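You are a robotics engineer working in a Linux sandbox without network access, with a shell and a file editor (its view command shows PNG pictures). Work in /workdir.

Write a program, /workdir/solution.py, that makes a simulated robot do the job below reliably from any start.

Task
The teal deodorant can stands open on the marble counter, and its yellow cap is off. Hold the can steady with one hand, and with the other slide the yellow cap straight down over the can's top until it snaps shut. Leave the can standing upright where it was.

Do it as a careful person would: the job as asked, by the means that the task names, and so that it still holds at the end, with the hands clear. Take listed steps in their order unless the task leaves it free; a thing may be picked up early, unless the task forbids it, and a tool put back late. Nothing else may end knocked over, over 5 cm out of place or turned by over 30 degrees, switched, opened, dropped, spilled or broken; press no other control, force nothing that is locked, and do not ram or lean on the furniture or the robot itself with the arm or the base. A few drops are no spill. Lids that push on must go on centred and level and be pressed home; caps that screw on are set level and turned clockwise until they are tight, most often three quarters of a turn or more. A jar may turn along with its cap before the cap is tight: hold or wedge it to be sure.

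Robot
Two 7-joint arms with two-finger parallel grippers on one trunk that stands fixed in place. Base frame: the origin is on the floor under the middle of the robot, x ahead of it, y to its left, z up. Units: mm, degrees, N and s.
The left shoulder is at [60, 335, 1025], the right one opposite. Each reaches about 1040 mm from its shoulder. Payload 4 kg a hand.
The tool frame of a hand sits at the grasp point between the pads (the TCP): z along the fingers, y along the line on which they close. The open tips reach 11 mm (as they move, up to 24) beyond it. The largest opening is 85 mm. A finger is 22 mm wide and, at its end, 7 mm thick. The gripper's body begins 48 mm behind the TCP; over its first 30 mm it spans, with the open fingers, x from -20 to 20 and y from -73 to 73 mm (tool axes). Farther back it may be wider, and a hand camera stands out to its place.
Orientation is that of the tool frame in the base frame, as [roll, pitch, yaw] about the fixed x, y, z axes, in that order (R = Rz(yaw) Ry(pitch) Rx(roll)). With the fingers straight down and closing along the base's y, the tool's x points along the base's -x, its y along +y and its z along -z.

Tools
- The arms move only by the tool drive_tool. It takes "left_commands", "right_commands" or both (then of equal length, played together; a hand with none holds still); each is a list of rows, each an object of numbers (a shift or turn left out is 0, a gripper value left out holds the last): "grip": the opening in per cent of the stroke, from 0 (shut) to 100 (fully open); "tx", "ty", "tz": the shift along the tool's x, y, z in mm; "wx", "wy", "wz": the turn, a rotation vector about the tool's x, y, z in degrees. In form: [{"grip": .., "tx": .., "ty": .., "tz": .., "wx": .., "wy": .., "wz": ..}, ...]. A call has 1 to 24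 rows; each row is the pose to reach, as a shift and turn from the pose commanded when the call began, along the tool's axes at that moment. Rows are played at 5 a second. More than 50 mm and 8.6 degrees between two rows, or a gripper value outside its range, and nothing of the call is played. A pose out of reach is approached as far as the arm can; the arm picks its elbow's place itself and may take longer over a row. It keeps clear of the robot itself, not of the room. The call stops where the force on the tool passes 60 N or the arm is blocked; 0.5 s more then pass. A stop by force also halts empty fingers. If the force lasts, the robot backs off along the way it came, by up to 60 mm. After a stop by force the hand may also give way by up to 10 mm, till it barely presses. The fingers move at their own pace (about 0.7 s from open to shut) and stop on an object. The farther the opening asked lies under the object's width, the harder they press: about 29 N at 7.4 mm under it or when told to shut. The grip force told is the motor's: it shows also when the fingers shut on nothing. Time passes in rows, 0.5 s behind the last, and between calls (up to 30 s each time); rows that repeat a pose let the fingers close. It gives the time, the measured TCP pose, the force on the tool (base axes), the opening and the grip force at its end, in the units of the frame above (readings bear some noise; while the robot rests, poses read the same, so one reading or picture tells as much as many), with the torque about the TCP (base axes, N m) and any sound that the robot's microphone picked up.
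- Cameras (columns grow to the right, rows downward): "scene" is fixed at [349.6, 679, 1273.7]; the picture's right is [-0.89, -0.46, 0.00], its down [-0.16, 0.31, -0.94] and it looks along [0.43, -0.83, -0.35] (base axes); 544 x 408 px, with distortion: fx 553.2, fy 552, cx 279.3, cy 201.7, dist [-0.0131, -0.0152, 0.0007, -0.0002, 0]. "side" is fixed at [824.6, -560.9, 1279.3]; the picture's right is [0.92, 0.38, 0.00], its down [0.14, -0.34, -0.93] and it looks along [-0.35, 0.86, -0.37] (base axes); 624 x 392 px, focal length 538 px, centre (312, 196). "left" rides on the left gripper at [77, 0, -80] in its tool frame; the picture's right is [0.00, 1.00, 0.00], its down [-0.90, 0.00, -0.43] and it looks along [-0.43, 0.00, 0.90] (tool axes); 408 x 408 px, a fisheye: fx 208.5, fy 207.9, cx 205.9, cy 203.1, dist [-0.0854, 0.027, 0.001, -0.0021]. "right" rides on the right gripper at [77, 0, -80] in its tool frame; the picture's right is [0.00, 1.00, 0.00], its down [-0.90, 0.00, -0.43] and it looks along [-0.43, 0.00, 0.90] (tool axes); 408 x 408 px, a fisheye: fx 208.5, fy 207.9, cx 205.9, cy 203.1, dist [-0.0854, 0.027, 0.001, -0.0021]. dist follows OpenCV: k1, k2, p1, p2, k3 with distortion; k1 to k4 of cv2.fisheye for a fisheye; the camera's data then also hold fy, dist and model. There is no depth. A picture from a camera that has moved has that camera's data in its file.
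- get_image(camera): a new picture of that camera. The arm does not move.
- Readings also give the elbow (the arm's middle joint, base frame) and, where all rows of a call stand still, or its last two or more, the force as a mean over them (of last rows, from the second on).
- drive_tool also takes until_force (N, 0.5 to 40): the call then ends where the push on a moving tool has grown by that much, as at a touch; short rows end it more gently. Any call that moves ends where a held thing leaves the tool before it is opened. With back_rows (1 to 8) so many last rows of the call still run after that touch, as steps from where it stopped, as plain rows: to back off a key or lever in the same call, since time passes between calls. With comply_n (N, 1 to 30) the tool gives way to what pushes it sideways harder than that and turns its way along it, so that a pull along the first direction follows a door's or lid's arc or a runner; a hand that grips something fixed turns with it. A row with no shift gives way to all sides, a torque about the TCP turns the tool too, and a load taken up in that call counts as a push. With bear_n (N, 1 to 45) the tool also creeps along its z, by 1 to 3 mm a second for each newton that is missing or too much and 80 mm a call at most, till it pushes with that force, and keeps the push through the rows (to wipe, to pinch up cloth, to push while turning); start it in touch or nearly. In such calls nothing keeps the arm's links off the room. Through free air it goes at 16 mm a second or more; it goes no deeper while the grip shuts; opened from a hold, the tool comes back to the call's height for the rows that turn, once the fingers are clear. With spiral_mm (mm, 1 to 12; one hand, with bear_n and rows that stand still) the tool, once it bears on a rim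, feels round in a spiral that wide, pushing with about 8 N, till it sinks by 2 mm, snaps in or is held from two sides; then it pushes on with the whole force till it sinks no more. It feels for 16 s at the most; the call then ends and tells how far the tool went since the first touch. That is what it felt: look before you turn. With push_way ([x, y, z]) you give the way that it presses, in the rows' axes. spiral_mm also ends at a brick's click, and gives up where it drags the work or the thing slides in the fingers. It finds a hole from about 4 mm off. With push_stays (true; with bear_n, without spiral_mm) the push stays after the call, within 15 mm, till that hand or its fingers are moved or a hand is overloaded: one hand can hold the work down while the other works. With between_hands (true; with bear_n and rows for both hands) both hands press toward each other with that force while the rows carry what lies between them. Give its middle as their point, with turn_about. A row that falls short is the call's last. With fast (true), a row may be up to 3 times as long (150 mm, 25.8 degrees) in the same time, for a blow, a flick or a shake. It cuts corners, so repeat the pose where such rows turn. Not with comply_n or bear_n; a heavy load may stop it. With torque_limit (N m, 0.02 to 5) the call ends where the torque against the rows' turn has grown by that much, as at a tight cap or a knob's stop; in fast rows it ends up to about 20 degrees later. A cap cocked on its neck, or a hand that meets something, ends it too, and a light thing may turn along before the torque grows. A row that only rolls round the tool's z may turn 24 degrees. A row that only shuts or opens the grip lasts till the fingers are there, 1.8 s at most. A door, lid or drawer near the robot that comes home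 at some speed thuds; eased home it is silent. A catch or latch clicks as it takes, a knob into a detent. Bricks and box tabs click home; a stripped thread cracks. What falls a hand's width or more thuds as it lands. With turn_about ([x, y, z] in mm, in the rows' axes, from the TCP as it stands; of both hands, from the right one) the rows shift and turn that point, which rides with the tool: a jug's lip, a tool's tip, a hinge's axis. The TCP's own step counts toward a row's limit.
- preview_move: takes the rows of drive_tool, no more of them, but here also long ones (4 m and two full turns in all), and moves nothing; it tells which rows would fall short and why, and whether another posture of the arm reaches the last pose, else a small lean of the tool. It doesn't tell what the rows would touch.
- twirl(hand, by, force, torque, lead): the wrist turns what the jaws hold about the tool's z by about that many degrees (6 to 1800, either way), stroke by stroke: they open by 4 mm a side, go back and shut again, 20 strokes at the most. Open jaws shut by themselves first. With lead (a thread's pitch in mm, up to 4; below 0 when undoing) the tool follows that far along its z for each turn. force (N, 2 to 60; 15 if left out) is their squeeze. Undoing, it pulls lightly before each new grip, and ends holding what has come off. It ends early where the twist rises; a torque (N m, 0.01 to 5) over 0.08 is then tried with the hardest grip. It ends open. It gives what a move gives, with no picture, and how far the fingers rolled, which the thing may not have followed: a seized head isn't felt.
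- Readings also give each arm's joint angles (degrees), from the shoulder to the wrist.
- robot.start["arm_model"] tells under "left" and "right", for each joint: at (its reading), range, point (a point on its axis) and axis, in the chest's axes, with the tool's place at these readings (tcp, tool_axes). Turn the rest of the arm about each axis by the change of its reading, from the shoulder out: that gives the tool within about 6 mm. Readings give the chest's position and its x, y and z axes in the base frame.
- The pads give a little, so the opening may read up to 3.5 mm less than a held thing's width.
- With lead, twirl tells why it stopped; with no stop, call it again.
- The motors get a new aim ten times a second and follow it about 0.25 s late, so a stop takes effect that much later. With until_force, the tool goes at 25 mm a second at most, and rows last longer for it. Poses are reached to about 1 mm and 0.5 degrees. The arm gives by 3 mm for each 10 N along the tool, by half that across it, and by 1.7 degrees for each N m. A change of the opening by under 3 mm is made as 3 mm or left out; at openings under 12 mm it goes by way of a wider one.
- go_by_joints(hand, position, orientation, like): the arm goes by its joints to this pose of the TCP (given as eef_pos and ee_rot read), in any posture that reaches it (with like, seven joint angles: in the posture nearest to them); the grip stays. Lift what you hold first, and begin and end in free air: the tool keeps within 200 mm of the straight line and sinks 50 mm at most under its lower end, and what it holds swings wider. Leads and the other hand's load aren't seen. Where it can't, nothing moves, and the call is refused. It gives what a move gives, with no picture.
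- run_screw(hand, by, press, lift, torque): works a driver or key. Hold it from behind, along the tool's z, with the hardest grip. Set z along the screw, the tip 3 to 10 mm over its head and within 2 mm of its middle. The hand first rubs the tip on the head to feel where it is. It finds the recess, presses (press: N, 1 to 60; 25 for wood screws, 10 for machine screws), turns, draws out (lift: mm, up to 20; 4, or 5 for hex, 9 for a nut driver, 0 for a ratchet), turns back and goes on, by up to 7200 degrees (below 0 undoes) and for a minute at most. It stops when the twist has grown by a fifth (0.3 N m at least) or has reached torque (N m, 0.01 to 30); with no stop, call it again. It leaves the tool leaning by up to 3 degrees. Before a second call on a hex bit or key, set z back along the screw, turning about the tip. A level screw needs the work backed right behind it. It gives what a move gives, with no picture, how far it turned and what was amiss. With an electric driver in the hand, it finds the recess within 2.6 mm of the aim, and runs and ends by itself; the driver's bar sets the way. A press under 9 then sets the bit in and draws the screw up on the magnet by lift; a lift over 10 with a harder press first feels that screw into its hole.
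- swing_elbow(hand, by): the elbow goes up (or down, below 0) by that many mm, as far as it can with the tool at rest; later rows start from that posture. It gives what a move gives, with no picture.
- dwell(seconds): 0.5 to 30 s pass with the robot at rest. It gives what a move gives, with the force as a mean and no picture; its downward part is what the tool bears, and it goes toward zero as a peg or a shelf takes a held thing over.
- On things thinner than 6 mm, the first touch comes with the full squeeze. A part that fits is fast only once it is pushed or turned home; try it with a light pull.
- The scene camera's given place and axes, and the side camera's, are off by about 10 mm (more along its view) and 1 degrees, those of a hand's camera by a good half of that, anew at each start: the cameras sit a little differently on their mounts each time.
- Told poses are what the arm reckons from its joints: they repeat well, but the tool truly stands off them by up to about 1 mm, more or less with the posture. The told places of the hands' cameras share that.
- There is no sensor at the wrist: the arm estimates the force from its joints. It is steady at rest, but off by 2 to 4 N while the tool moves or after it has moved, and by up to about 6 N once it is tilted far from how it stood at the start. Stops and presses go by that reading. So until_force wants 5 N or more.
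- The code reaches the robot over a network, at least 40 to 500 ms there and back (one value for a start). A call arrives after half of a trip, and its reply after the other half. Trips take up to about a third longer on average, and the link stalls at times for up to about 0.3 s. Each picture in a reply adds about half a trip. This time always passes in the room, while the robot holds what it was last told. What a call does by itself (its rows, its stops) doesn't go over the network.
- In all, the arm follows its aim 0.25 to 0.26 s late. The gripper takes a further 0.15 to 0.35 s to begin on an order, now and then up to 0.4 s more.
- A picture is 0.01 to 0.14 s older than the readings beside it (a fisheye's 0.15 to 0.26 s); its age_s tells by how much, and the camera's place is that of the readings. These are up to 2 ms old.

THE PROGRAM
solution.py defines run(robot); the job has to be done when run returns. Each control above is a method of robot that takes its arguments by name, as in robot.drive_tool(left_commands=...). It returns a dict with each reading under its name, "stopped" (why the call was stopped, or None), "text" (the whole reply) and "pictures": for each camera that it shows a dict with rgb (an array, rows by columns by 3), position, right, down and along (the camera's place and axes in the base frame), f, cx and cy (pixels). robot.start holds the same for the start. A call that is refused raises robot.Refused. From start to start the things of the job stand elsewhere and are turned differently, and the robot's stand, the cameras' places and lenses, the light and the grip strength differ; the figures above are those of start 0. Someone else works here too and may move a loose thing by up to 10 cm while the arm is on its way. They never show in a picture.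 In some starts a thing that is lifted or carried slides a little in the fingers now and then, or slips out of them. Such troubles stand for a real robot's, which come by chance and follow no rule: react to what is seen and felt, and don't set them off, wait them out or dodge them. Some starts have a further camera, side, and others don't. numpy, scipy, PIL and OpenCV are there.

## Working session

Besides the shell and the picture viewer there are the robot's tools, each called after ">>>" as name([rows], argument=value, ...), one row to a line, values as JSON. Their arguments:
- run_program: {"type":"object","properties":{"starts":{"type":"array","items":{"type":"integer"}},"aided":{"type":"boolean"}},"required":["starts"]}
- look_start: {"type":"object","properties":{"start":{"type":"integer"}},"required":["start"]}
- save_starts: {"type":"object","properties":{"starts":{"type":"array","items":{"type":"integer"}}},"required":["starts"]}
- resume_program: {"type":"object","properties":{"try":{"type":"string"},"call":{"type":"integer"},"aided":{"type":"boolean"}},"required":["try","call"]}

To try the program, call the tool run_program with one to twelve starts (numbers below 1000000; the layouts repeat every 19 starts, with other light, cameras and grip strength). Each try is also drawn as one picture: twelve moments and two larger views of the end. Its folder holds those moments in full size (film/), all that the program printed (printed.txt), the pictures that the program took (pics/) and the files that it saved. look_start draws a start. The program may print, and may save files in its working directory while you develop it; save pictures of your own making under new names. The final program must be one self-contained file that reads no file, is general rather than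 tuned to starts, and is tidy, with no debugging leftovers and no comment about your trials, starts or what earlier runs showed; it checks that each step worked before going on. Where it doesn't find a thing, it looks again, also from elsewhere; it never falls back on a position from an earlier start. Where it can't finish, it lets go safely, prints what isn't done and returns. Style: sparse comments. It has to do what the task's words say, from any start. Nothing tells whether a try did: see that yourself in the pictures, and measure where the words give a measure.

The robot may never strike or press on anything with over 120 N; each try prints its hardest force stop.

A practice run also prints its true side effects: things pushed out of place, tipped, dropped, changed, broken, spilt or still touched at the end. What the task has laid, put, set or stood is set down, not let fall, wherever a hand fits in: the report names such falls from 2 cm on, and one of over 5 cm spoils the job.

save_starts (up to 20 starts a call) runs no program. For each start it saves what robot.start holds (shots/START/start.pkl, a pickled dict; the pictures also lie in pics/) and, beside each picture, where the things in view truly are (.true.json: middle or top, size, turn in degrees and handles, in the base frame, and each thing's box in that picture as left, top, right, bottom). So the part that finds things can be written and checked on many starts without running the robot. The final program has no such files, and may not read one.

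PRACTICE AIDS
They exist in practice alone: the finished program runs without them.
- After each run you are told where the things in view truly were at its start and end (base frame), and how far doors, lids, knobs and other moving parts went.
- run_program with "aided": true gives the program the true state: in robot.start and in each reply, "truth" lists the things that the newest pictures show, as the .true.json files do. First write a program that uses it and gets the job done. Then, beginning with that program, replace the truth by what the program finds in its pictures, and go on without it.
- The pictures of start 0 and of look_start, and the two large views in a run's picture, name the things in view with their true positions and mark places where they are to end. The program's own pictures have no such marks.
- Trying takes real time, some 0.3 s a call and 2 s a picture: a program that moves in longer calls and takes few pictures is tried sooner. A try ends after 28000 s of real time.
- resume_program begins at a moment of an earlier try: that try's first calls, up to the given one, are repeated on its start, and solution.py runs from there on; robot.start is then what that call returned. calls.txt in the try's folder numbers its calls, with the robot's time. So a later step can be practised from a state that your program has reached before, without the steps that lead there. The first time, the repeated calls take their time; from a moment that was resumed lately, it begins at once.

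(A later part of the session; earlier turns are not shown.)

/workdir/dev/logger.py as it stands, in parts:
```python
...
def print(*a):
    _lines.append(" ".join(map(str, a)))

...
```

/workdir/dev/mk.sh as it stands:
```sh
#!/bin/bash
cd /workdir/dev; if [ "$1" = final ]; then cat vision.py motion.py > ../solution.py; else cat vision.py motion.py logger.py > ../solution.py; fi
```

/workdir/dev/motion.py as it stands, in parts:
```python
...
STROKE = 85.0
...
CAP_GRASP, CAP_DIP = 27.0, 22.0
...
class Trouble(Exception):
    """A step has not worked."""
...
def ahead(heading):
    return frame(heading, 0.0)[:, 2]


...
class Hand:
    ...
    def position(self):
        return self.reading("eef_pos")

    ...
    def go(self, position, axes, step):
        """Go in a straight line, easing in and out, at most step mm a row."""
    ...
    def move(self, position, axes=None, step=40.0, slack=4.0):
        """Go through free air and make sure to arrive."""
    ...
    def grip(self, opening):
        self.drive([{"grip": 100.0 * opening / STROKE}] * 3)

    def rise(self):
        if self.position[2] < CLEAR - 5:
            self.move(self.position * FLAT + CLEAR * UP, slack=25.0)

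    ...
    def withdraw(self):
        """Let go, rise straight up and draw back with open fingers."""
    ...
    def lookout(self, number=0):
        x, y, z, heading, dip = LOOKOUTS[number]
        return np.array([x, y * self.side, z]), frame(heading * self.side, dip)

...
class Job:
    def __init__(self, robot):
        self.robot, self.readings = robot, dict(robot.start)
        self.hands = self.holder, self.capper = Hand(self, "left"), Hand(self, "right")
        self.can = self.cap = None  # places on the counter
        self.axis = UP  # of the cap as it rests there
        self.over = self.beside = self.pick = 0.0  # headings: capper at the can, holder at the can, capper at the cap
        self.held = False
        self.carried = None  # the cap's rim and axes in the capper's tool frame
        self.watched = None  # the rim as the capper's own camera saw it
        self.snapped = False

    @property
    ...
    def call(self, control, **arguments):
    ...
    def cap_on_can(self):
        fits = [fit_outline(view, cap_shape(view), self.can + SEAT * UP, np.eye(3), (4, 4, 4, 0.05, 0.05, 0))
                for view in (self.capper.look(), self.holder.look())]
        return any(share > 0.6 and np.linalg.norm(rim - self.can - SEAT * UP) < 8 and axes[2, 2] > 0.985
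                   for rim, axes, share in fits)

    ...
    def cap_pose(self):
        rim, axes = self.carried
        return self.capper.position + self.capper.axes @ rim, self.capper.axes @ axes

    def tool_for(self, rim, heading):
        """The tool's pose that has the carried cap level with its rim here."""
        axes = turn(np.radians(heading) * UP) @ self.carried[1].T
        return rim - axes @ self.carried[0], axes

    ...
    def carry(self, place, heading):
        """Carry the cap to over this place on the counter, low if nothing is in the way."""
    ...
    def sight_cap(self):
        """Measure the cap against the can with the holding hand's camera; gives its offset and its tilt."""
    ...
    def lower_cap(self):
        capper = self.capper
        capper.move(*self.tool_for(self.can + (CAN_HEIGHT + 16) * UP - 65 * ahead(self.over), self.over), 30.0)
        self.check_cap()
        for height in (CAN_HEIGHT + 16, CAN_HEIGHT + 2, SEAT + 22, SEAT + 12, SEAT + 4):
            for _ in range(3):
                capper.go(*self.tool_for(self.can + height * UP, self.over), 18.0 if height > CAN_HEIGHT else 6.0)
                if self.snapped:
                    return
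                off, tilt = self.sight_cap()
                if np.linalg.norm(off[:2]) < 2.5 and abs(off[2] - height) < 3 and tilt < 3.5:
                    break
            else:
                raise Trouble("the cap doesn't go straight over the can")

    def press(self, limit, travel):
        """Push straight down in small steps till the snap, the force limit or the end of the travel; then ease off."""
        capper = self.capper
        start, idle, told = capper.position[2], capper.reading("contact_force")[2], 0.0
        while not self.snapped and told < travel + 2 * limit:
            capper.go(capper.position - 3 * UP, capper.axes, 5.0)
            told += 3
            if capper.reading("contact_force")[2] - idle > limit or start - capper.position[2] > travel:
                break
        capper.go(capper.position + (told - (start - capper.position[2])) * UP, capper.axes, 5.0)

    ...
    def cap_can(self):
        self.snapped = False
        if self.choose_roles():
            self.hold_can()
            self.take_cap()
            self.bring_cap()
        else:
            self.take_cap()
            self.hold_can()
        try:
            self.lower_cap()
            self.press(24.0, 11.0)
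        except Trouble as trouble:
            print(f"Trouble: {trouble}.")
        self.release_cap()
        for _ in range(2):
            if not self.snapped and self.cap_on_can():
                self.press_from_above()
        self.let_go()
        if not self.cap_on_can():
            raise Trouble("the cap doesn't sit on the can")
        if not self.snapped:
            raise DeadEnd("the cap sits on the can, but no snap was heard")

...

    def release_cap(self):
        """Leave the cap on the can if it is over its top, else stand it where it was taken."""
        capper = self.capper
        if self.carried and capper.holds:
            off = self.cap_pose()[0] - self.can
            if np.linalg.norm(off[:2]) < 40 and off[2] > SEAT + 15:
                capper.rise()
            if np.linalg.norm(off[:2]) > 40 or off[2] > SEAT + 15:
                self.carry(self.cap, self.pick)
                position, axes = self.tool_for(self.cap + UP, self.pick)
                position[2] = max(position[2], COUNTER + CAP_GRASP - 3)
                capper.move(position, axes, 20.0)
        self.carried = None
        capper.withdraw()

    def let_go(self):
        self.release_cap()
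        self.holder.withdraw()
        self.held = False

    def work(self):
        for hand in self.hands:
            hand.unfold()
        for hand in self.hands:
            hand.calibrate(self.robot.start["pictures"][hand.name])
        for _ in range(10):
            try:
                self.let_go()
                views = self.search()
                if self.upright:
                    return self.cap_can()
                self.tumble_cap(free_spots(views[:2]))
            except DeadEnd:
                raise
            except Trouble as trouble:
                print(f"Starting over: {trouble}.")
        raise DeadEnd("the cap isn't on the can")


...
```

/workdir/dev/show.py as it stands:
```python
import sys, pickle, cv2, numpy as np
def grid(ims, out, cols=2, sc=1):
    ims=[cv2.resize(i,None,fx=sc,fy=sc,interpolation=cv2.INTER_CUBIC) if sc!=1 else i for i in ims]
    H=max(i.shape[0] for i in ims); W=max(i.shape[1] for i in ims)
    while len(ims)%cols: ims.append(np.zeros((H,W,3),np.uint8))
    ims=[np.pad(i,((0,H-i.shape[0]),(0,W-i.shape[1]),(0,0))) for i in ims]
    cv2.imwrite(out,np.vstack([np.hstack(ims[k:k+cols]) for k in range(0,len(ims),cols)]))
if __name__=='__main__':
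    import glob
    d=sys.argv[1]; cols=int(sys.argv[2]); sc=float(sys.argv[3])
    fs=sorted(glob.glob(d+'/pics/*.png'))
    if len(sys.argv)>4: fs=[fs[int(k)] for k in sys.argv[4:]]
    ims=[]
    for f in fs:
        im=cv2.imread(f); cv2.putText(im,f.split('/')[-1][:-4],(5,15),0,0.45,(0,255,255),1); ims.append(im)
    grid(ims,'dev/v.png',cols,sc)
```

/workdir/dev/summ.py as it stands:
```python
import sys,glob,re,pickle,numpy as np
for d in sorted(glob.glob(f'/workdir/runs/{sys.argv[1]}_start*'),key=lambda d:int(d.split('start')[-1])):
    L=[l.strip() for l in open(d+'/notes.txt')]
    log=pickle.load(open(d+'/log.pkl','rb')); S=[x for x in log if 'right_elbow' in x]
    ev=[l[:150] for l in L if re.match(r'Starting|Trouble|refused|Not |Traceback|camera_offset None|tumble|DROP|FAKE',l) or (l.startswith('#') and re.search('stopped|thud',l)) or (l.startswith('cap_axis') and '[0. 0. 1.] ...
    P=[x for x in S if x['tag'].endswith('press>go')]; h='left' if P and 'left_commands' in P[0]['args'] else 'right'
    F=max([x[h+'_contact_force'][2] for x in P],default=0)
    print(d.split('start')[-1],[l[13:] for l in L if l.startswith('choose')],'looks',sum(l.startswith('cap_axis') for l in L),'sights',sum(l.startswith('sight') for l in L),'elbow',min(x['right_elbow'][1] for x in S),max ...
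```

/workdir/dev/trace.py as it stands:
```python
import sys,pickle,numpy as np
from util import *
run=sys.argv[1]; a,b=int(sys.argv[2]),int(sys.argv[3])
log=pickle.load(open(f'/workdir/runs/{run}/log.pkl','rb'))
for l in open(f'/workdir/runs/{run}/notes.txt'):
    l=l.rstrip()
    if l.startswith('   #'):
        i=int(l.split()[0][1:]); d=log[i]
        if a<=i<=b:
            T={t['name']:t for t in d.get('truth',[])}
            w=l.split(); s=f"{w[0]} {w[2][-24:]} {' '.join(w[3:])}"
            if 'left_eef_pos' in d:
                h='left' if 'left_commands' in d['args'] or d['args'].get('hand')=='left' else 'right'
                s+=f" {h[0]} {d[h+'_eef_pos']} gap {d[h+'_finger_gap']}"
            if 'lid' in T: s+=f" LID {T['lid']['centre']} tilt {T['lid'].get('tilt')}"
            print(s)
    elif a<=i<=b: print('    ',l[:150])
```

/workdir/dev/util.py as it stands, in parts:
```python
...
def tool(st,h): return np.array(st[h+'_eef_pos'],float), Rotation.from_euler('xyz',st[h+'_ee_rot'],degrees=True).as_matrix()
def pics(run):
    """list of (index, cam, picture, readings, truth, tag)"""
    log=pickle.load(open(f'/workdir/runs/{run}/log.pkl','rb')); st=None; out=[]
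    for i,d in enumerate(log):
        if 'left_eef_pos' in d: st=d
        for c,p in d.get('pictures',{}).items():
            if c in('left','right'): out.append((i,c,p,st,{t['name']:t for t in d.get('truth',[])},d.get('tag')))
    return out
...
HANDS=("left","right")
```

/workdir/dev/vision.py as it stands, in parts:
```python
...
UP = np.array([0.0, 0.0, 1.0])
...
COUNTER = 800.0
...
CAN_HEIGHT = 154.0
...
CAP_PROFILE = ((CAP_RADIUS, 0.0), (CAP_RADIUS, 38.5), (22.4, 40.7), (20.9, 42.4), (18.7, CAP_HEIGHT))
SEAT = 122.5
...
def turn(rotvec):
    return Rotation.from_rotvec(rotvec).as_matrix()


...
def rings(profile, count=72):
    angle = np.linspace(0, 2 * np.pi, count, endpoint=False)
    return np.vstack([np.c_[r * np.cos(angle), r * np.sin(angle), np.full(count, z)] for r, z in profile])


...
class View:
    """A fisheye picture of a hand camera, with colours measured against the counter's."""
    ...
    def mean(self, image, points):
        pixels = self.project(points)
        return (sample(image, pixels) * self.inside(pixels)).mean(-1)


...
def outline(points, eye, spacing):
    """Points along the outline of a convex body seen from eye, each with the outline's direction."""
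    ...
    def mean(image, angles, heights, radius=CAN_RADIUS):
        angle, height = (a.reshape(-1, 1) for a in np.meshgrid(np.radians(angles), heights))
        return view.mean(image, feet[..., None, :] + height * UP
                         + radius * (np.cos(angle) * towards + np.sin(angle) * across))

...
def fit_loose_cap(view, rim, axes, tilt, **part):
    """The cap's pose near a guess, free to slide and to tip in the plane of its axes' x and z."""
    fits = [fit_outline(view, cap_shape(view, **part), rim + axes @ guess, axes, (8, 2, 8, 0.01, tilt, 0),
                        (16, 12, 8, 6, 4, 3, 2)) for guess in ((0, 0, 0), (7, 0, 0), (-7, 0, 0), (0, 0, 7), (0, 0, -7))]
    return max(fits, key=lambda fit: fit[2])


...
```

>>> run_program(starts=[0,1,4,12,14,16], aided=true)

```text
start 0: the program ran to its end; ended at 503 s after 315 calls; force stops 0; side effects: none; picture: runs/014_start0/film.png
truly, at the start (base frame, mm): deodorant can middle [733.0, 214.0, 877.0], turned -165.0 degrees; lid middle [710.0, -80.0, 821.0], turned -90.0 degrees; rust remover trigger middle [883.0, -49.0, 1025.0], turned to -0.0 degrees (shut 0.0, open 20.0)
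truly, at the end (base frame, mm): deodorant can middle [735.0, 215.0, 877.0], turned -164.0 degrees; lid middle [735.0, 215.0, 944.0], turned -55.0 degrees; rust remover trigger middle [883.0, -49.0, 1025.0], turned to -0.0 degrees (shut 0.0, open 20.0); rust remover middle [875.0, -85.0, 935.0], turned -102.0 degrees; surface cleaner trigger middle [911.0, -185.0, 1025.0], turned to -0.0 degrees (shut 0.0, open 20.0); surface cleaner middle [900.0, -220.0, 935.0], turned -108.0 degrees
truly, parts that move: rust remover trigger turns from 0 (shut) to 20 (open) degrees: -0 at the start, -0 to -0 on the way, -0 at the end; glass cleaner trigger turns from 0 (shut) to 20 (open) degrees: -0 at the start, -0 to -0 on the way, -0 at the end; basin downlight switch turns from -5 (shut) to 5 (open) degrees: 5 at the start, 5 to 5 on the way, 5 at the end; surface cleaner trigger turns from 0 (shut) to 20 (open) degrees: -0 at the start, -0 to -0 on the way, -0 at the end; room lights switch turns from -5 (shut) to 5 (open) degrees: 5 at the start, 5 to 5 on the way, 5 at the end; top drawer unit drawer slides from 0 (shut) to 333 (open) mm: 0 at the start, 0 to 0 on the way, 0 at the end; left towel ring turns from 0 (shut) to 90 (open) degrees: 0 at the start, 0 to 0 on the way, 0 at the end; second drawer unit drawer slides from 0 (shut) to 333 (open) mm: 0 at the start, 0 to 0 on the way, 0 at the end
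Done: the cap has snapped shut.

start 1: the program ran to its end; ended at 256 s after 190 calls; force stops 0; side effects: none; picture: runs/014_start1/film.png
truly, at the start (base frame, mm): deodorant can middle [671.0, -112.0, 877.0], turned 54.0 degrees
truly, at the end (base frame, mm): deodorant can middle [672.0, -112.0, 877.0], turned 53.0 degrees; lid middle [672.0, -112.0, 944.0], turned -65.0 degrees; rust remover middle [925.0, -85.0, 935.0], turned -102.0 degrees; rust remover trigger middle [933.0, -49.0, 1025.0], turned to -0.0 degrees (shut 0.0, open 20.0); surface cleaner trigger middle [961.0, -185.0, 1025.0], turned to -0.0 degrees (shut 0.0, open 20.0); surface cleaner middle [950.0, -220.0, 935.0], turned -108.0 degrees; glass cleaner trigger middle [969.0, -329.0, 1025.0], turned to -0.0 degrees (shut 0.0, open 20.0); top drawer unit drawer middle [782.0, -262.0, 657.0], slid to 0.0 (shut 0.0, open 333.0); glass cleaner middle [950.0, -360.0, 935.0], turned -122.0 degrees
truly, parts that move: glass cleaner trigger turns from 0 (shut) to 20 (open) degrees: -0 at the start, -0 to -0 on the way, -0 at the end; basin downlight switch turns from -5 (shut) to 5 (open) degrees: 5 at the start, 5 to 5 on the way, 5 at the end; room lights switch turns from -5 (shut) to 5 (open) degrees: 5 at the start, 5 to 5 on the way, 5 at the end; surface cleaner trigger turns from 0 (shut) to 20 (open) degrees: -0 at the start, -0 to -0 on the way, -0 at the end; rust remover trigger turns from 0 (shut) to 20 (open) degrees: -0 at the start, -0 to -0 on the way, -0 at the end; top drawer unit drawer slides from 0 (shut) to 333 (open) mm: 0 at the start, 0 to 0 on the way, 0 at the end; second drawer unit drawer slides from 0 (shut) to 333 (open) mm: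 0 at the start, 0 to 0 on the way, 0 at the end
Done: the cap has snapped shut.

start 4: the program ran to its end; ended at 202 s after 169 calls; force stops 0; side effects: none; picture: runs/014_start4/film.png
truly, at the start (base frame, mm): deodorant can middle [707.0, 40.0, 877.0], turned -67.0 degrees
truly, at the end (base frame, mm): deodorant can middle [708.0, 40.0, 877.0], turned -67.0 degrees; lid middle [708.0, 40.0, 944.0], turned -61.0 degrees; rust remover trigger middle [983.0, -49.0, 1025.0], turned to -0.0 degrees (shut 0.0, open 20.0); rust remover middle [975.0, -85.0, 935.0], turned -102.0 degrees; surface cleaner trigger middle [1011.0, -185.0, 1025.0], turned to -0.0 degrees (shut 0.0, open 20.0); surface cleaner middle [1000.0, -220.0, 935.0], turned -108.0 degrees
truly, parts that move: room lights switch turns from -5 (shut) to 5 (open) degrees: 5 at the start, 5 to 5 on the way, 5 at the end; basin downlight switch turns from -5 (shut) to 5 (open) degrees: 5 at the start, 5 to 5 on the way, 5 at the end; glass cleaner trigger turns from 0 (shut) to 20 (open) degrees: -0 at the start, -0 to -0 on the way, -0 at the end; surface cleaner trigger turns from 0 (shut) to 20 (open) degrees: -0 at the start, -0 to -0 on the way, -0 at the end; rust remover trigger turns from 0 (shut) to 20 (open) degrees: -0 at the start, -0 to -0 on the way, -0 at the end; top drawer unit drawer slides from 0 (shut) to 333 (open) mm: 0 at the start, 0 to 0 on the way, 0 at the end; second drawer unit drawer slides from 0 (shut) to 333 (open) mm: 0 at the start, 0 to 0 on the way, 0 at the end
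Done: the cap has snapped shut.

start 12: the program ran to its end; ended at 275 s after 168 calls; force stops 0; side effects: none; picture: runs/014_start12/film.png
truly, at the start (base frame, mm): deodorant can middle [833.0, -86.0, 877.0], turned -40.0 degrees
truly, at the end (base frame, mm): deodorant can middle [832.0, -86.0, 877.0], turned -40.0 degrees; lid middle [832.0, -86.0, 944.0], turned -109.0 degrees; rust remover trigger middle [933.0, 1.0, 1025.0], turned to -0.0 degrees (shut 0.0, open 20.0); rust remover middle [925.0, -35.0, 935.0], turned -102.0 degrees; surface cleaner trigger middle [961.0, -135.0, 1025.0], turned to -0.0 degrees (shut 0.0, open 20.0); surface cleaner middle [950.0, -170.0, 935.0], turned -108.0 degrees; glass cleaner trigger middle [969.0, -279.0, 1025.0], turned to -0.0 degrees (shut 0.0, open 20.0); glass cleaner middle [950.0, -310.0, 935.0], turned -122.0 degrees; sponge middle [1070.0, -80.0, 816.0]; toothbrush middle [1090.0, -270.0, 808.0], turned -82.0 degrees
truly, parts that move: basin downlight switch turns from -5 (shut) to 5 (open) degrees: 5 at the start, 5 to 5 on the way, 5 at the end; room lights switch turns from -5 (shut) to 5 (open) degrees: 5 at the start, 5 to 5 on the way, 5 at the end; glass cleaner trigger turns from 0 (shut) to 20 (open) degrees: -0 at the start, -0 to -0 on the way, -0 at the end; surface cleaner trigger turns from 0 (shut) to 20 (open) degrees: -0 at the start, -0 to -0 on the way, -0 at the end; rust remover trigger turns from 0 (shut) to 20 (open) degrees: -0 at the start, -0 to -0 on the way, -0 at the end; top drawer unit drawer slides from 0 (shut) to 333 (open) mm: 0 at the start, 0 to 0 on the way, 0 at the end; second drawer unit drawer slides from 0 (shut) to 333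 (open) mm: 0 at the start, 0 to 0 on the way, 0 at the end
Done: the cap has snapped shut.

start 14: the program ran to its end; ended at 179 s after 134 calls; force stops 0; side effects: deodorant can is still touched; deodorant can/cap is still touched; picture: runs/014_start14/film.png
truly, at the start (base frame, mm): deodorant can middle [873.0, 70.0, 877.0], turned 54.0 degrees
truly, at the end (base frame, mm): deodorant can middle [873.0, 68.0, 877.0], turned 55.0 degrees; lid middle [808.0, -84.0, 946.0], turned -89.0 degrees; rust remover middle [975.0, -85.0, 935.0], turned -102.0 degrees; rust remover trigger middle [983.0, -49.0, 1025.0], turned to -0.0 degrees (shut 0.0, open 20.0); surface cleaner trigger middle [1011.0, -185.0, 1025.0], turned to -0.0 degrees (shut 0.0, open 20.0); surface cleaner middle [1000.0, -220.0, 935.0], turned -108.0 degrees; sponge middle [1120.0, -130.0, 816.0]; glass cleaner trigger middle [1019.0, -329.0, 1025.0], turned to -0.0 degrees (shut 0.0, open 20.0); glass cleaner middle [1000.0, -360.0, 935.0], turned -122.0 degrees; top drawer unit drawer middle [832.0, -263.0, 657.0], slid to 0.0 (shut 0.0, open 333.0); toothbrush middle [1140.0, -320.0, 808.0], turned -82.0 degrees; nail brush middle [1250.0, -140.0, 817.0], turned -75.0 degrees
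truly, parts that move: glass cleaner trigger turns from 0 (shut) to 20 (open) degrees: -0 at the start, -0 to -0 on the way, -0 at the end; surface cleaner trigger turns from 0 (shut) to 20 (open) degrees: -0 at the start, -0 to -0 on the way, -0 at the end; rust remover trigger turns from 0 (shut) to 20 (open) degrees: -0 at the start, -0 to -0 on the way, -0 at the end; top drawer unit drawer slides from 0 (shut) to 333 (open) mm: 0 at the start, 0 to 0 on the way, 0 at the end; second drawer unit drawer slides from 0 (shut) to 333 (open) mm: 0 at the start, 0 to 0 on the way, 0 at the end
Not done: the cap isn't on the can.

start 16: the program ran to its end; ended at 194 s after 143 calls; force stops 0; side effects: deodorant can is still touched; deodorant can/cap is still touched; picture: runs/014_start16/film.png
truly, at the start (base frame, mm): deodorant can middle [843.0, 264.0, 877.0], turned 107.0 degrees
truly, at the end (base frame, mm): deodorant can middle [841.0, 266.0, 877.0], turned 109.0 degrees; lid middle [756.0, -78.0, 926.0], turned -87.0 degrees; rust remover middle [925.0, -85.0, 935.0], turned -102.0 degrees; rust remover trigger middle [933.0, -49.0, 1025.0], turned to -0.0 degrees (shut 0.0, open 20.0); surface cleaner middle [950.0, -220.0, 935.0], turned -108.0 degrees; surface cleaner trigger middle [961.0, -185.0, 1025.0], turned to -0.0 degrees (shut 0.0, open 20.0); top drawer unit drawer middle [782.0, -263.0, 657.0], slid to 0.0 (shut 0.0, open 333.0); sponge middle [1070.0, -130.0, 816.0]; glass cleaner trigger middle [969.0, -329.0, 1025.0], turned to -0.0 degrees (shut 0.0, open 20.0); glass cleaner middle [950.0, -360.0, 935.0], turned -122.0 degrees; toothbrush middle [1090.0, -320.0, 808.0], turned -82.0 degrees; left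 towel ring middle [804.0, 644.0, 657.0], turned to 0.0 degrees (shut 0.0, open 90.0); pop-up waste middle [1232.0, 316.0, 646.0], slid to -0.0 (shut 0.0, open 11.0)
truly, parts that move: glass cleaner trigger turns from 0 (shut) to 20 (open) degrees: -0 at the start, -0 to -0 on the way, -0 at the end; surface cleaner trigger turns from 0 (shut) to 20 (open) degrees: -0 at the start, -0 to -0 on the way, -0 at the end; room lights switch turns from -5 (shut) to 5 (open) degrees: 5 at the start, 5 to 5 on the way, 5 at the end; rust remover trigger turns from 0 (shut) to 20 (open) degrees: -0 at the start, -0 to -0 on the way, -0 at the end; left towel ring turns from 0 (shut) to 90 (open) degrees: 0 at the start, 0 to 0 on the way, 0 at the end; pop-up waste slides from 0 (shut) to 11 (open) mm: -0 at the start, -0 to -0 on the way, -0 at the end; top drawer unit drawer slides from 0 (shut) to 333 (open) mm: 0 at the start, 0 to 0 on the way, 0 at the end; second drawer unit drawer slides from 0 (shut) to 333 (open) mm: 0 at the start, 0 to 0 on the way, 0 at the end
Not done: the cap isn't on the can.
```

```bash
cd /workdir/dev && python summ.py 014
```

```text
0 ['right True', 'right True', 'right True', 'right True'] looks 6 sights 17 elbow -424.1 562.0 press 12 11.4 above 
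      FAKE [655.3 262.7 800. ] [621.2 -67.3 800. ] 
      Trouble: injected. 
      Starting over: the cap doesn't sit on the can. 
      Trouble: the cap doesn't go straight over the can. 
      Starting over: the cap doesn't sit on the can. 
      Trouble: the cap doesn't go straight over the can. 
      Starting over: the cap doesn't sit on the can.
1 ['left True', 'left False', 'left False'] looks 5 sights 7 elbow -475.0 429.0 press 12 12.5 above 
      FAKE [ 633.  -192.8  800. ] [ 740.  -166.8  800. ] 
      Starting over: the hand has no room to take the cap. 
      Trouble: injected. 
      Starting over: the cap doesn't sit on the can.
4 ['right True', 'right True'] looks 5 sights 7 elbow -426.9 425.3 press 11 11.1 above 
      FAKE [789.4  -5.5 800. ] [ 878.4 -144.1  800. ] 
      Trouble: injected. 
      Starting over: the cap doesn't sit on the can.
12 ['left False', 'left False'] looks 4 sights 7 elbow -423.2 426.1 press 12 10.3 above 
      FAKE [877.7  -1.8 800. ] [826.2  35.6 800. ] 
      Trouble: injected. 
      Starting over: the cap doesn't sit on the can.
14 ['left False'] looks 3 sights 2 elbow -424.9 570.0 press 0 0  
      FAKE [964.2  69.7 800. ] [831.8  10.2 800. ] 
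      Trouble: injected. 
      Starting over: the left hand fell 123 mm short. 
      Starting over: the left hand fell 123 mm short. 
      Starting over: the left hand fell 123 mm short. 
      Starting over: the left hand fell 122 mm short. 
      Starting over: the left hand fell 122 mm short. 
      Starting over: the left hand fell 121 mm short. 
      Starting over: the left hand fell 121 mm short. 
      Starting over: the left hand fell 122 mm short. 
      Starting over: the left hand fell 121 mm short. 
      Starting over: the left hand fell 121 mm short. 
      Not done: the cap isn't on the can.
16 ['left True', 'left False'] looks 4 sights 2 elbow -544.1 681.0 press 0 0  
      FAKE [863.9 352.9 800. ] [673.5 -96.  800. ] 
      Starting over: the hand has no room to take the cap. 
      Trouble: injected. 
      Starting over: the left hand fell 104 mm short. 
      Starting over: the left hand fell 104 mm short. 
      Starting over: the left hand fell 105 mm short. 
      Starting over: the left hand fell 104 mm short. 
      Starting over: the left hand fell 104 mm short. 
      Starting over: the left hand fell 105 mm short. 
      Starting over: the left hand fell 104 mm short. 
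      Starting over: the left hand fell 104 mm short. 
      Starting over: the left hand fell 104 mm short. 
      Not done: the cap isn't on the can.
```

```bash
cd /workdir/dev && grep -n -E "Trouble|Starting" ../runs/014_start0/notes.txt | head; awk '/^   #/{i=$1} /Trouble/{print i}' ../runs/014_start0/notes.txt; python trace.py 014_start0 108 146 | cut -c1-150 | grep -v "^#.*look  "
```

```text
112:Trouble: injected.
135:Starting over: the cap doesn't sit on the can.
226:Trouble: the cap doesn't go straight over the can.
252:Starting over: the cap doesn't sit on the can.
345:Trouble: the cap doesn't go straight over the can.
367:Starting over: the cap doesn't sit on the can.
#67
#137
#212
     find_cap [710.7 -77.4 800. ]
#109 ake_cap>close_in>move>go 188.2 r [623.7, -109.1, 863.4] gap 85.1 LID [710.0, -80.0, 821.0] tilt 0
     find_cap [710.9 -77.7 800. ]
#112 ake_cap>close_in>move>go 191.8 r [667.2, -93.9, 845.9] gap 85.1 LID [710.0, -80.0, 821.0] tilt 0
     find_cap [710.7 -78.3 800. ]
#115 ake_cap>close_in>move>go 195.4 r [710.8, -77.8, 826.7] gap 85.1 LID [710.0, -80.0, 821.0] tilt 0
     fit_loose_cap [711.4 -78.  800.1] [ 0.  -0.  57.3] 1.00
#117 cap_can>take_cap>grip 198.5 r [710.7, -77.9, 827.4] gap 45.2 LID [711.0, -79.0, 821.0] tilt 0
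     fit_loose_cap [713.5 -76.2 797.2] [-0.   0.1 57.3] 0.99
#119 >bring_cap>carry>move>go 200.8 r [710.3, -77.6, 851.7] gap 45.2 LID [710.0, -79.0, 846.0] tilt 0
#120 >bring_cap>carry>move>go 204.2 r [675.2, 134.3, 852.5] gap 45.2 LID [676.0, 133.0, 847.0] tilt 0
#121 ap_can>lower_cap>move>go 206.8 r [694.3, 162.0, 997.0] gap 45.2 LID [695.0, 161.0, 991.0] tilt 0
     fit_loose_cap [695.8 164.9 967.1] [-0.1  0.1 57.3] 1.00
#123 cap_can>lower_cap>go 210.1 r [733.1, 216.0, 996.7] gap 45.2 LID [733.0, 215.0, 991.0] tilt 0
     fit_loose_cap [734.3 219.  966.4] [-0.1  0.1 57.3] 1.00
     fit_loose_cap [730.6 216.2 969.1] [-0.3 -0.4 57.3] 0.93
     sight_cap [ -1.5   0.3 169.1] 0.47
#126 cap_can>lower_cap>go 213.4 r [734.9, 216.0, 983.8] gap 47.2 LID [735.0, 215.0, 978.0] tilt 0
     fit_loose_cap [735.  216.2 956.6] [ 0.2 -0.2 57.3] 0.99
     fit_loose_cap [732.9 215.5 955.9] [ 0.5  0.3 57.3] 0.75
     sight_cap [  0.4  -0.1 155.9] 0.57
#129 cap_can>lower_cap>go 217.1 r [733.8, 216.5, 972.3] gap 47.5 LID [734.0, 215.0, 966.0] tilt 0
     fit_loose_cap [734.  215.9 945.5] [ 0.2  0.  57.3] 1.00
     fit_loose_cap [731.2 216.  948. ] [ 0.   0.1 57.3] 0.64
     sight_cap [ -1.1   0.3 148. ] 0.07
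#132 cap_can>lower_cap>go 219.8 r [735.9, 215.1, 969.1] gap 47.5 LID [736.0, 214.0, 963.0] tilt 0
     fit_loose_cap [735.5 215.6 942.4] [-0.  -0.  57.3] 1.00
     fit_loose_cap [732.6 215.6 941.4] [-0.2 -0.4 57.3] 0.64
     sight_cap [  0.8  -0.5 141.4] 0.47
#135 cap_can>lower_cap>go 222.7 r [734.0, 215.8, 972.0] gap 47.5 LID [734.0, 215.0, 966.0] tilt 0
     fit_loose_cap [734.2 216.5 945.4] [-0.1 -0.4 57.3] 1.00
     fit_loose_cap [731.1 216.1 947.7] [-0.2 -0.3 57.3] 0.53
     sight_cap [ -0.9   0.1 147.7] 0.39
     Trouble: the cap doesn't go straight over the can.
#138 release_cap>rise>move>go 225.8 r [734.4, 215.9, 1010.4] gap 47.5 LID [735.0, 214.0, 1004.0] tilt 1
#139 elease_cap>carry>move>go 227.1 r [734.8, 215.7, 1010.5] gap 47.5 LID [735.0, 214.0, 1005.0] tilt 0
#140 elease_cap>carry>move>go 231.4 r [711.9, -78.4, 1010.5] gap 47.5 LID [712.0, -80.0, 1005.0] tilt 0
#141 _can>release_cap>move>go 235.3 r [712.9, -79.3, 827.2] gap 47.5 LID [713.0, -80.0, 822.0] tilt 0
#142 _can>release_cap>move>go 236.4 r [712.9, -79.4, 827.1] gap 47.5 LID [713.0, -80.0, 821.0] tilt 0
#143 _can>release_cap>move>go 237.7 r [713.0, -79.1, 827.1] gap 47.5 LID [713.0, -80.0, 821.0] tilt 0
#144 elease_cap>withdraw>grip 240.1 r [713.0, -79.2, 827.2] gap 68.4 LID [713.0, -80.0, 821.0] tilt 0
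#145 ap>withdraw>rise>move>go 242.8 r [715.1, -78.0, 1004.8] gap 68.4 LID [713.0, -80.0, 821.0] tilt 0
#146 ap>withdraw>rise>move>go 244.0 r [712.2, -79.4, 1009.8] gap 68.4 LID [713.0, -80.0, 821.0] tilt 0
```

```bash
cd /workdir/dev && cat > t18.py <<'EOF'
from util import *
from vision import *
ims=[]
for i,c,p,st,T,tag in pics('014_start0'):
    if i in (128,131,134) :
        v=View(p); print(i,c,v.position,T['lid']['centre'])
        im=cv2.resize(p['rgb'][0:210,80:330,::-1],None,fx=1.45,fy=1.45,interpolation=cv2.INTER_CUBIC)
        y=cv2.resize(np.dstack([v.yellow[0:210,80:330]*255]*3).astype(np.uint8),None,fx=1.45,fy=1.45)
        ims.append(np.vstack([im,y]))
cv2.imwrite('v.png',np.hstack(ims))
EOF
python t18.py; grep "^camera_offset" ../runs/014_start0/notes.txt
```

```text
128 left [674.7 260.6 943.2] [735.0, 214.0, 978.0]
131 left [674.7 260.6 943.2] [735.0, 214.0, 966.0]
134 left [674.7 260.6 943.2] [736.0, 214.0, 963.0]
camera_offset [-4.1  2.2 -6.8]
camera_offset [ 1.4  6.  -7.8]
```

View /workdir/dev/v.png

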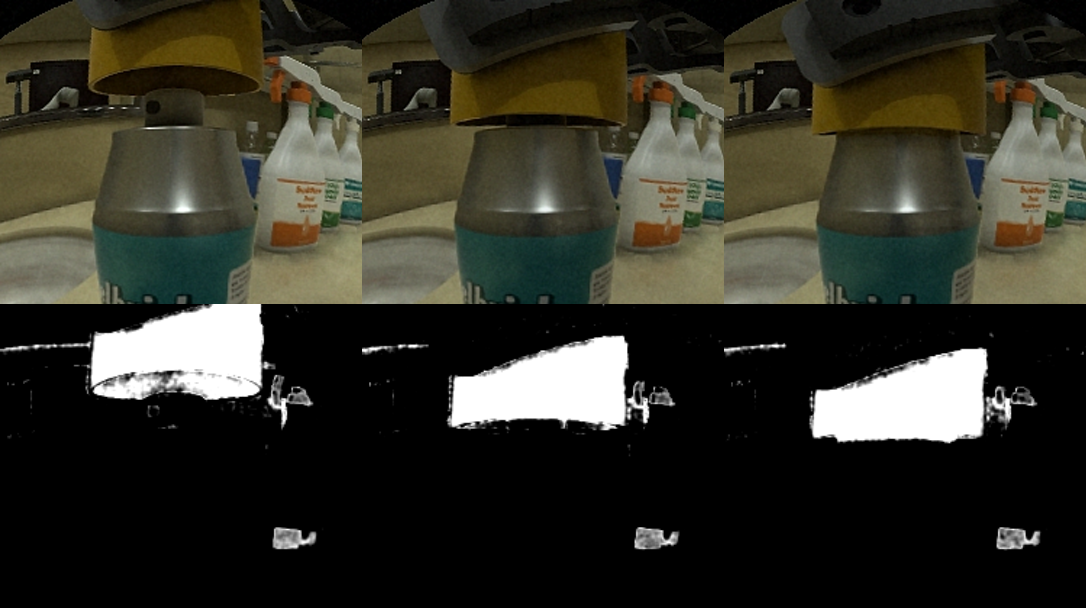

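```bash
cd /workdir/dev && cat > t19.py <<'EOF'
from util import *
from vision import *
import vision, re
from multiprocessing import Pool
np.set_printoptions(precision=2,suppress=True,linewidth=200)
body=rings(CAP_PROFILE)
def mk(mode):
    def cap_shape(view, lowest=-np.inf, highest=np.inf):
        def shape(eye):
            low=eye[2]<2
            near=np.maximum(eye,(-np.inf,-np.inf,2))
            eyes={'sil':[eye],'near':[near],'both':[eye,near] if low else [eye],'switch':[eye if eye[2]<-8 else near]}[mode]
            out=[]
            for k,e in enumerate(eyes):
                p,a=outline(body,e,1.5); keep=(p[:,2]<(highest if k==0 else 0.1))
                out.append((view.yellow,p[keep],a[keep]))
            return out
        return shape
    return cap_shape
def work(d):
    run=d.split('/')[-1]; P=pics(run); rng=np.random.default_rng(0)
    notes=open(d+'/notes.txt').read()
    offs=re.findall(r'(?:camera_offset|camera) \[([^\]]*)\]',notes)
    if len(offs)<2: return []
    offs=dict(zip(HANDS,[np.array(o.split(),float) for o in offs]))
    white={c:View(p).white for i,c,p,st,T,tag in P if 'calibrate' in tag}
    R=[]
    for i,c,p,st,T,tag in P:
        if tag.endswith('sight_cap>look') and 'lid' in T:
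            o='left' if c=='right' else 'right'; A=tool(st,o)[1]; h=np.arctan2(A[1,2],A[0,2])
            v=View(p,tool(st,c)[1]@offs[c],white[c]); rim=np.array(T['lid']['centre'])-21.7*UP; ax=turn(h*UP)
            g=rim+ax@(rng.normal(size=3)*(2.5,0.7,2.5)); r=[]
            for mode in MODES:
                vision.cap_shape=mk(mode)
                f,fa,sh=fit_loose_cap(v,g,ax,0.15,highest=16.0)
                r.append([*((f-rim)@ax),np.degrees(np.arccos(min(1,fa[2,2])))-T['lid']['tilt'],sh])
            R.append((run,i,rim[2]-800,v.position[2]-rim[2],np.array(r)))
    if R:
        base=np.median([r[4][:,:3] for r in R],axis=(0,1))
        for r in R: r[4][:,:3]-=base
    return R
MODES=('sil','near','both','switch')
if __name__=='__main__':
    R=sum(Pool(8).map(work,sorted(glob.glob('/workdir/runs/01[014]_start*'))),[])
    for lo,hi in ((-50,-18),(-18,-8),(-8,-3),(-3,3),(3,12),(12,40)):
        X=np.array([r[4] for r in R if lo<r[3]<=hi]); print('eye',lo,hi,len(X))
        for k,m in enumerate(MODES): print('   ',m.ljust(6),'rms',np.sqrt((X[:,k,:4]**2).mean(0)),'max',np.abs(X[:,k,:4]).max(0),'share',np.percentile(X[:,k,4],[0,10,50]))
EOF
nproc; time python t19.py
```

```text
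2
eye -50 -18 56
    sil    rms [0.43 0.65 0.51 1.07] max [0.99 1.95 1.63 3.76] share [0.66 0.72 0.93]
    near   rms [0.82 0.62 4.21 1.46] max [ 2.86  1.76 14.68  6.41] share [0.   0.12 0.76]
    both   rms [0.54 2.5  0.68 1.16] max [1.29 5.2  1.56 3.76] share [0.5  0.65 0.8 ]
    switch rms [0.43 0.65 0.51 1.07] max [0.99 1.95 1.63 3.76] share [0.66 0.72 0.93]
eye -18 -8 29
    sil    rms [0.47 0.64 0.36 0.76] max [1.07 1.73 0.8  2.56] share [0.47 0.6  0.77]
    near   rms [1.78 0.67 1.32 0.88] max [7.71 2.13 4.23 3.76] share [0.53 0.6  0.74]
    both   rms [0.54 1.06 0.32 0.64] max [1.23 2.1  0.66 1.27] share [0.49 0.58 0.69]
    switch rms [0.48 0.72 1.02 0.99] max [1.07 1.9  3.75 4.52] share [0.47 0.68 0.77]
eye -8 -3 22
    sil    rms [0.44 0.43 1.32 0.57] max [1.26 1.23 4.58 1.32] share [0.54 0.57 0.74]
    near   rms [0.55 0.68 1.53 0.85] max [1.59 2.19 3.94 1.73] share [0.47 0.55 0.79]
    both   rms [1.   0.54 0.35 0.55] max [4.16 1.46 0.69 0.97] share [0.29 0.55 0.79]
    switch rms [0.46 0.71 1.36 1.29] max [0.94 2.19 3.94 4.58] share [0.47 0.54 0.79]
eye -3 3 19
    sil    rms [1.44 0.3  0.95 1.56] max [5.87 0.74 2.74 5.29] share [0.47 0.6  0.83]
    near   rms [1.44 0.34 0.87 1.69] max [5.87 0.74 2.74 5.29] share [0.47 0.56 0.78]
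    both   rms [1.99 0.31 0.95 1.59] max [6.01 0.74 2.74 5.35] share [0.47 0.5  0.77]
    switch rms [1.42 0.32 0.72 0.96] max [5.87 0.74 2.74 2.88] share [0.47 0.59 0.85]
eye 3 12 27
    sil    rms [0.36 0.46 0.4  0.55] max [0.98 1.48 1.43 0.96] share [0.47 0.7  0.92]
    near   rms [0.36 0.46 0.4  0.55] max [0.98 1.48 1.43 0.96] share [0.47 0.7  0.92]
    both   rms [0.36 0.46 0.4  0.55] max [0.98 1.48 1.43 0.96] share [0.47 0.7  0.92]
    switch rms [0.36 0.46 0.4  0.55] max [0.98 1.48 1.43 0.96] share [0.47 0.7  0.92]
eye 12 40 26
    sil    rms [0.35 0.41 0.4  0.59] max [0.85 1.   0.88 0.96] share [0.76 0.82 0.86]
    near   rms [0.35 0.41 0.4  0.59] max [0.85 1.   0.88 0.96] share [0.76 0.82 0.86]
    both   rms [0.35 0.41 0.4  0.59] max [0.85 1.   0.88 0.96] share [0.76 0.82 0.86]
    switch rms [0.35 0.41 0.4  0.59] max [0.85 1.   0.88 0.96] share [0.76 0.82 0.86]
real	0m43.045s
user	1m21.114s
sys	0m1.311s
```

```bash
cd /workdir/dev && python - <<'EOF'
s=open('motion.py').read()
a=s.index('        for height in (CAN_HEIGHT + 16'); b=s.index('    def press(self')
s=s[:a]+'''        for height in (CAN_HEIGHT + 16, CAN_HEIGHT + 4, SEAT + 9, SEAT + 4):  # between them the rim shows edge-on
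            for _ in range(3):
                capper.go(*self.tool_for(self.can + height * UP, self.over), 18.0 if height > CAN_HEIGHT else 6.0)
                if self.snapped:
                    return
                off, tilt = self.sight_cap()
                error = max(np.linalg.norm(off[:2]) / 2.2, abs(off[2] - height) / 3, tilt / 3.2)
                if error < 1:
                    break
            if error > 1.8:
                raise Trouble("the cap doesn't go straight over the can")

'''+s[b:]
s=s.replace('''        except Trouble as trouble:
            print(f"Trouble: {trouble}.")
        self.release_cap()
''','''        except Trouble:
            if self.capper.holds:  # else it may have slipped onto the can
                raise
        self.release_cap()
''')
a=s.index('    def release_cap(self'); b=s.index('    def work(self')
s=s[:a]+'''    def release_cap(self):
        self.carried = None
        self.capper.withdraw()

    def release_can(self):
        self.held = False
        self.holder.withdraw()

    def let_go(self):
        """Free both hands; a cap that is still carried is stood where it was taken."""
        capper, holder = self.capper, self.holder
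        if self.carried and capper.holds:
            if np.linalg.norm((capper.position - self.can)[:2]) < 40:
                capper.rise()
            self.release_can()
            holder.move(*holder.lookout())
            self.carry(self.cap, self.pick)
            position, axes = self.tool_for(self.cap + UP, self.pick)
            position[2] = max(position[2], COUNTER + CAP_GRASP - 3)
            capper.move(position, axes, 20.0)
        self.release_cap()
        self.release_can()

'''+s[b:]
s=s.replace('''        self.carried = None
        capper.withdraw()

    # capping''','''        self.release_cap()

    # capping''')
s=s.replace('''        self.let_go()
        if not self.cap_on_can():''','''        self.release_can()
        if not self.cap_on_can():''')
open('motion.py','w').write(s)
EOF
cat > x_drop2.py <<'EOF'


_drops = []
_lower = Job.lower_cap
def _dropping(self):
    if _drops and _drops[-1] == "tipped" or len(_drops) >= 4:
        return _lower(self)
    rng = np.random.default_rng(int(self.robot.start["right_eef_pos"][0] * 10) + len(_drops))
    c = self.capper
    p, A = self.tool_for(self.can + max(rng.uniform(60, 170), self.cap_pose()[0][2] - COUNTER) * UP - rng.uniform(70, 100) * ahead(self.over), self.over)
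    c.move(p, A)
    c.move(p, A @ turn(np.radians([0, rng.uniform(-12, 12), rng.uniform(-12, 12)])))
    c.grip(STROKE)
    self.call("dwell", seconds=2)
    lid = [t for t in self.call("get_image", camera="scene")["truth"] + self.call("get_image", camera=c.name)["truth"] if t["name"] == "lid"]
    print("DROP", round(p[2]), lid and (lid[0]["centre"], lid[0]["tilt"]))
    _drops.append("tipped" if not lid or lid[0]["tilt"] > 10 else "up")
    raise Trouble("injected drop")
Job.lower_cap = _dropping
EOF
cat vision.py motion.py x_drop2.py logger.py > ../solution.py
```

```text
(no output)
```

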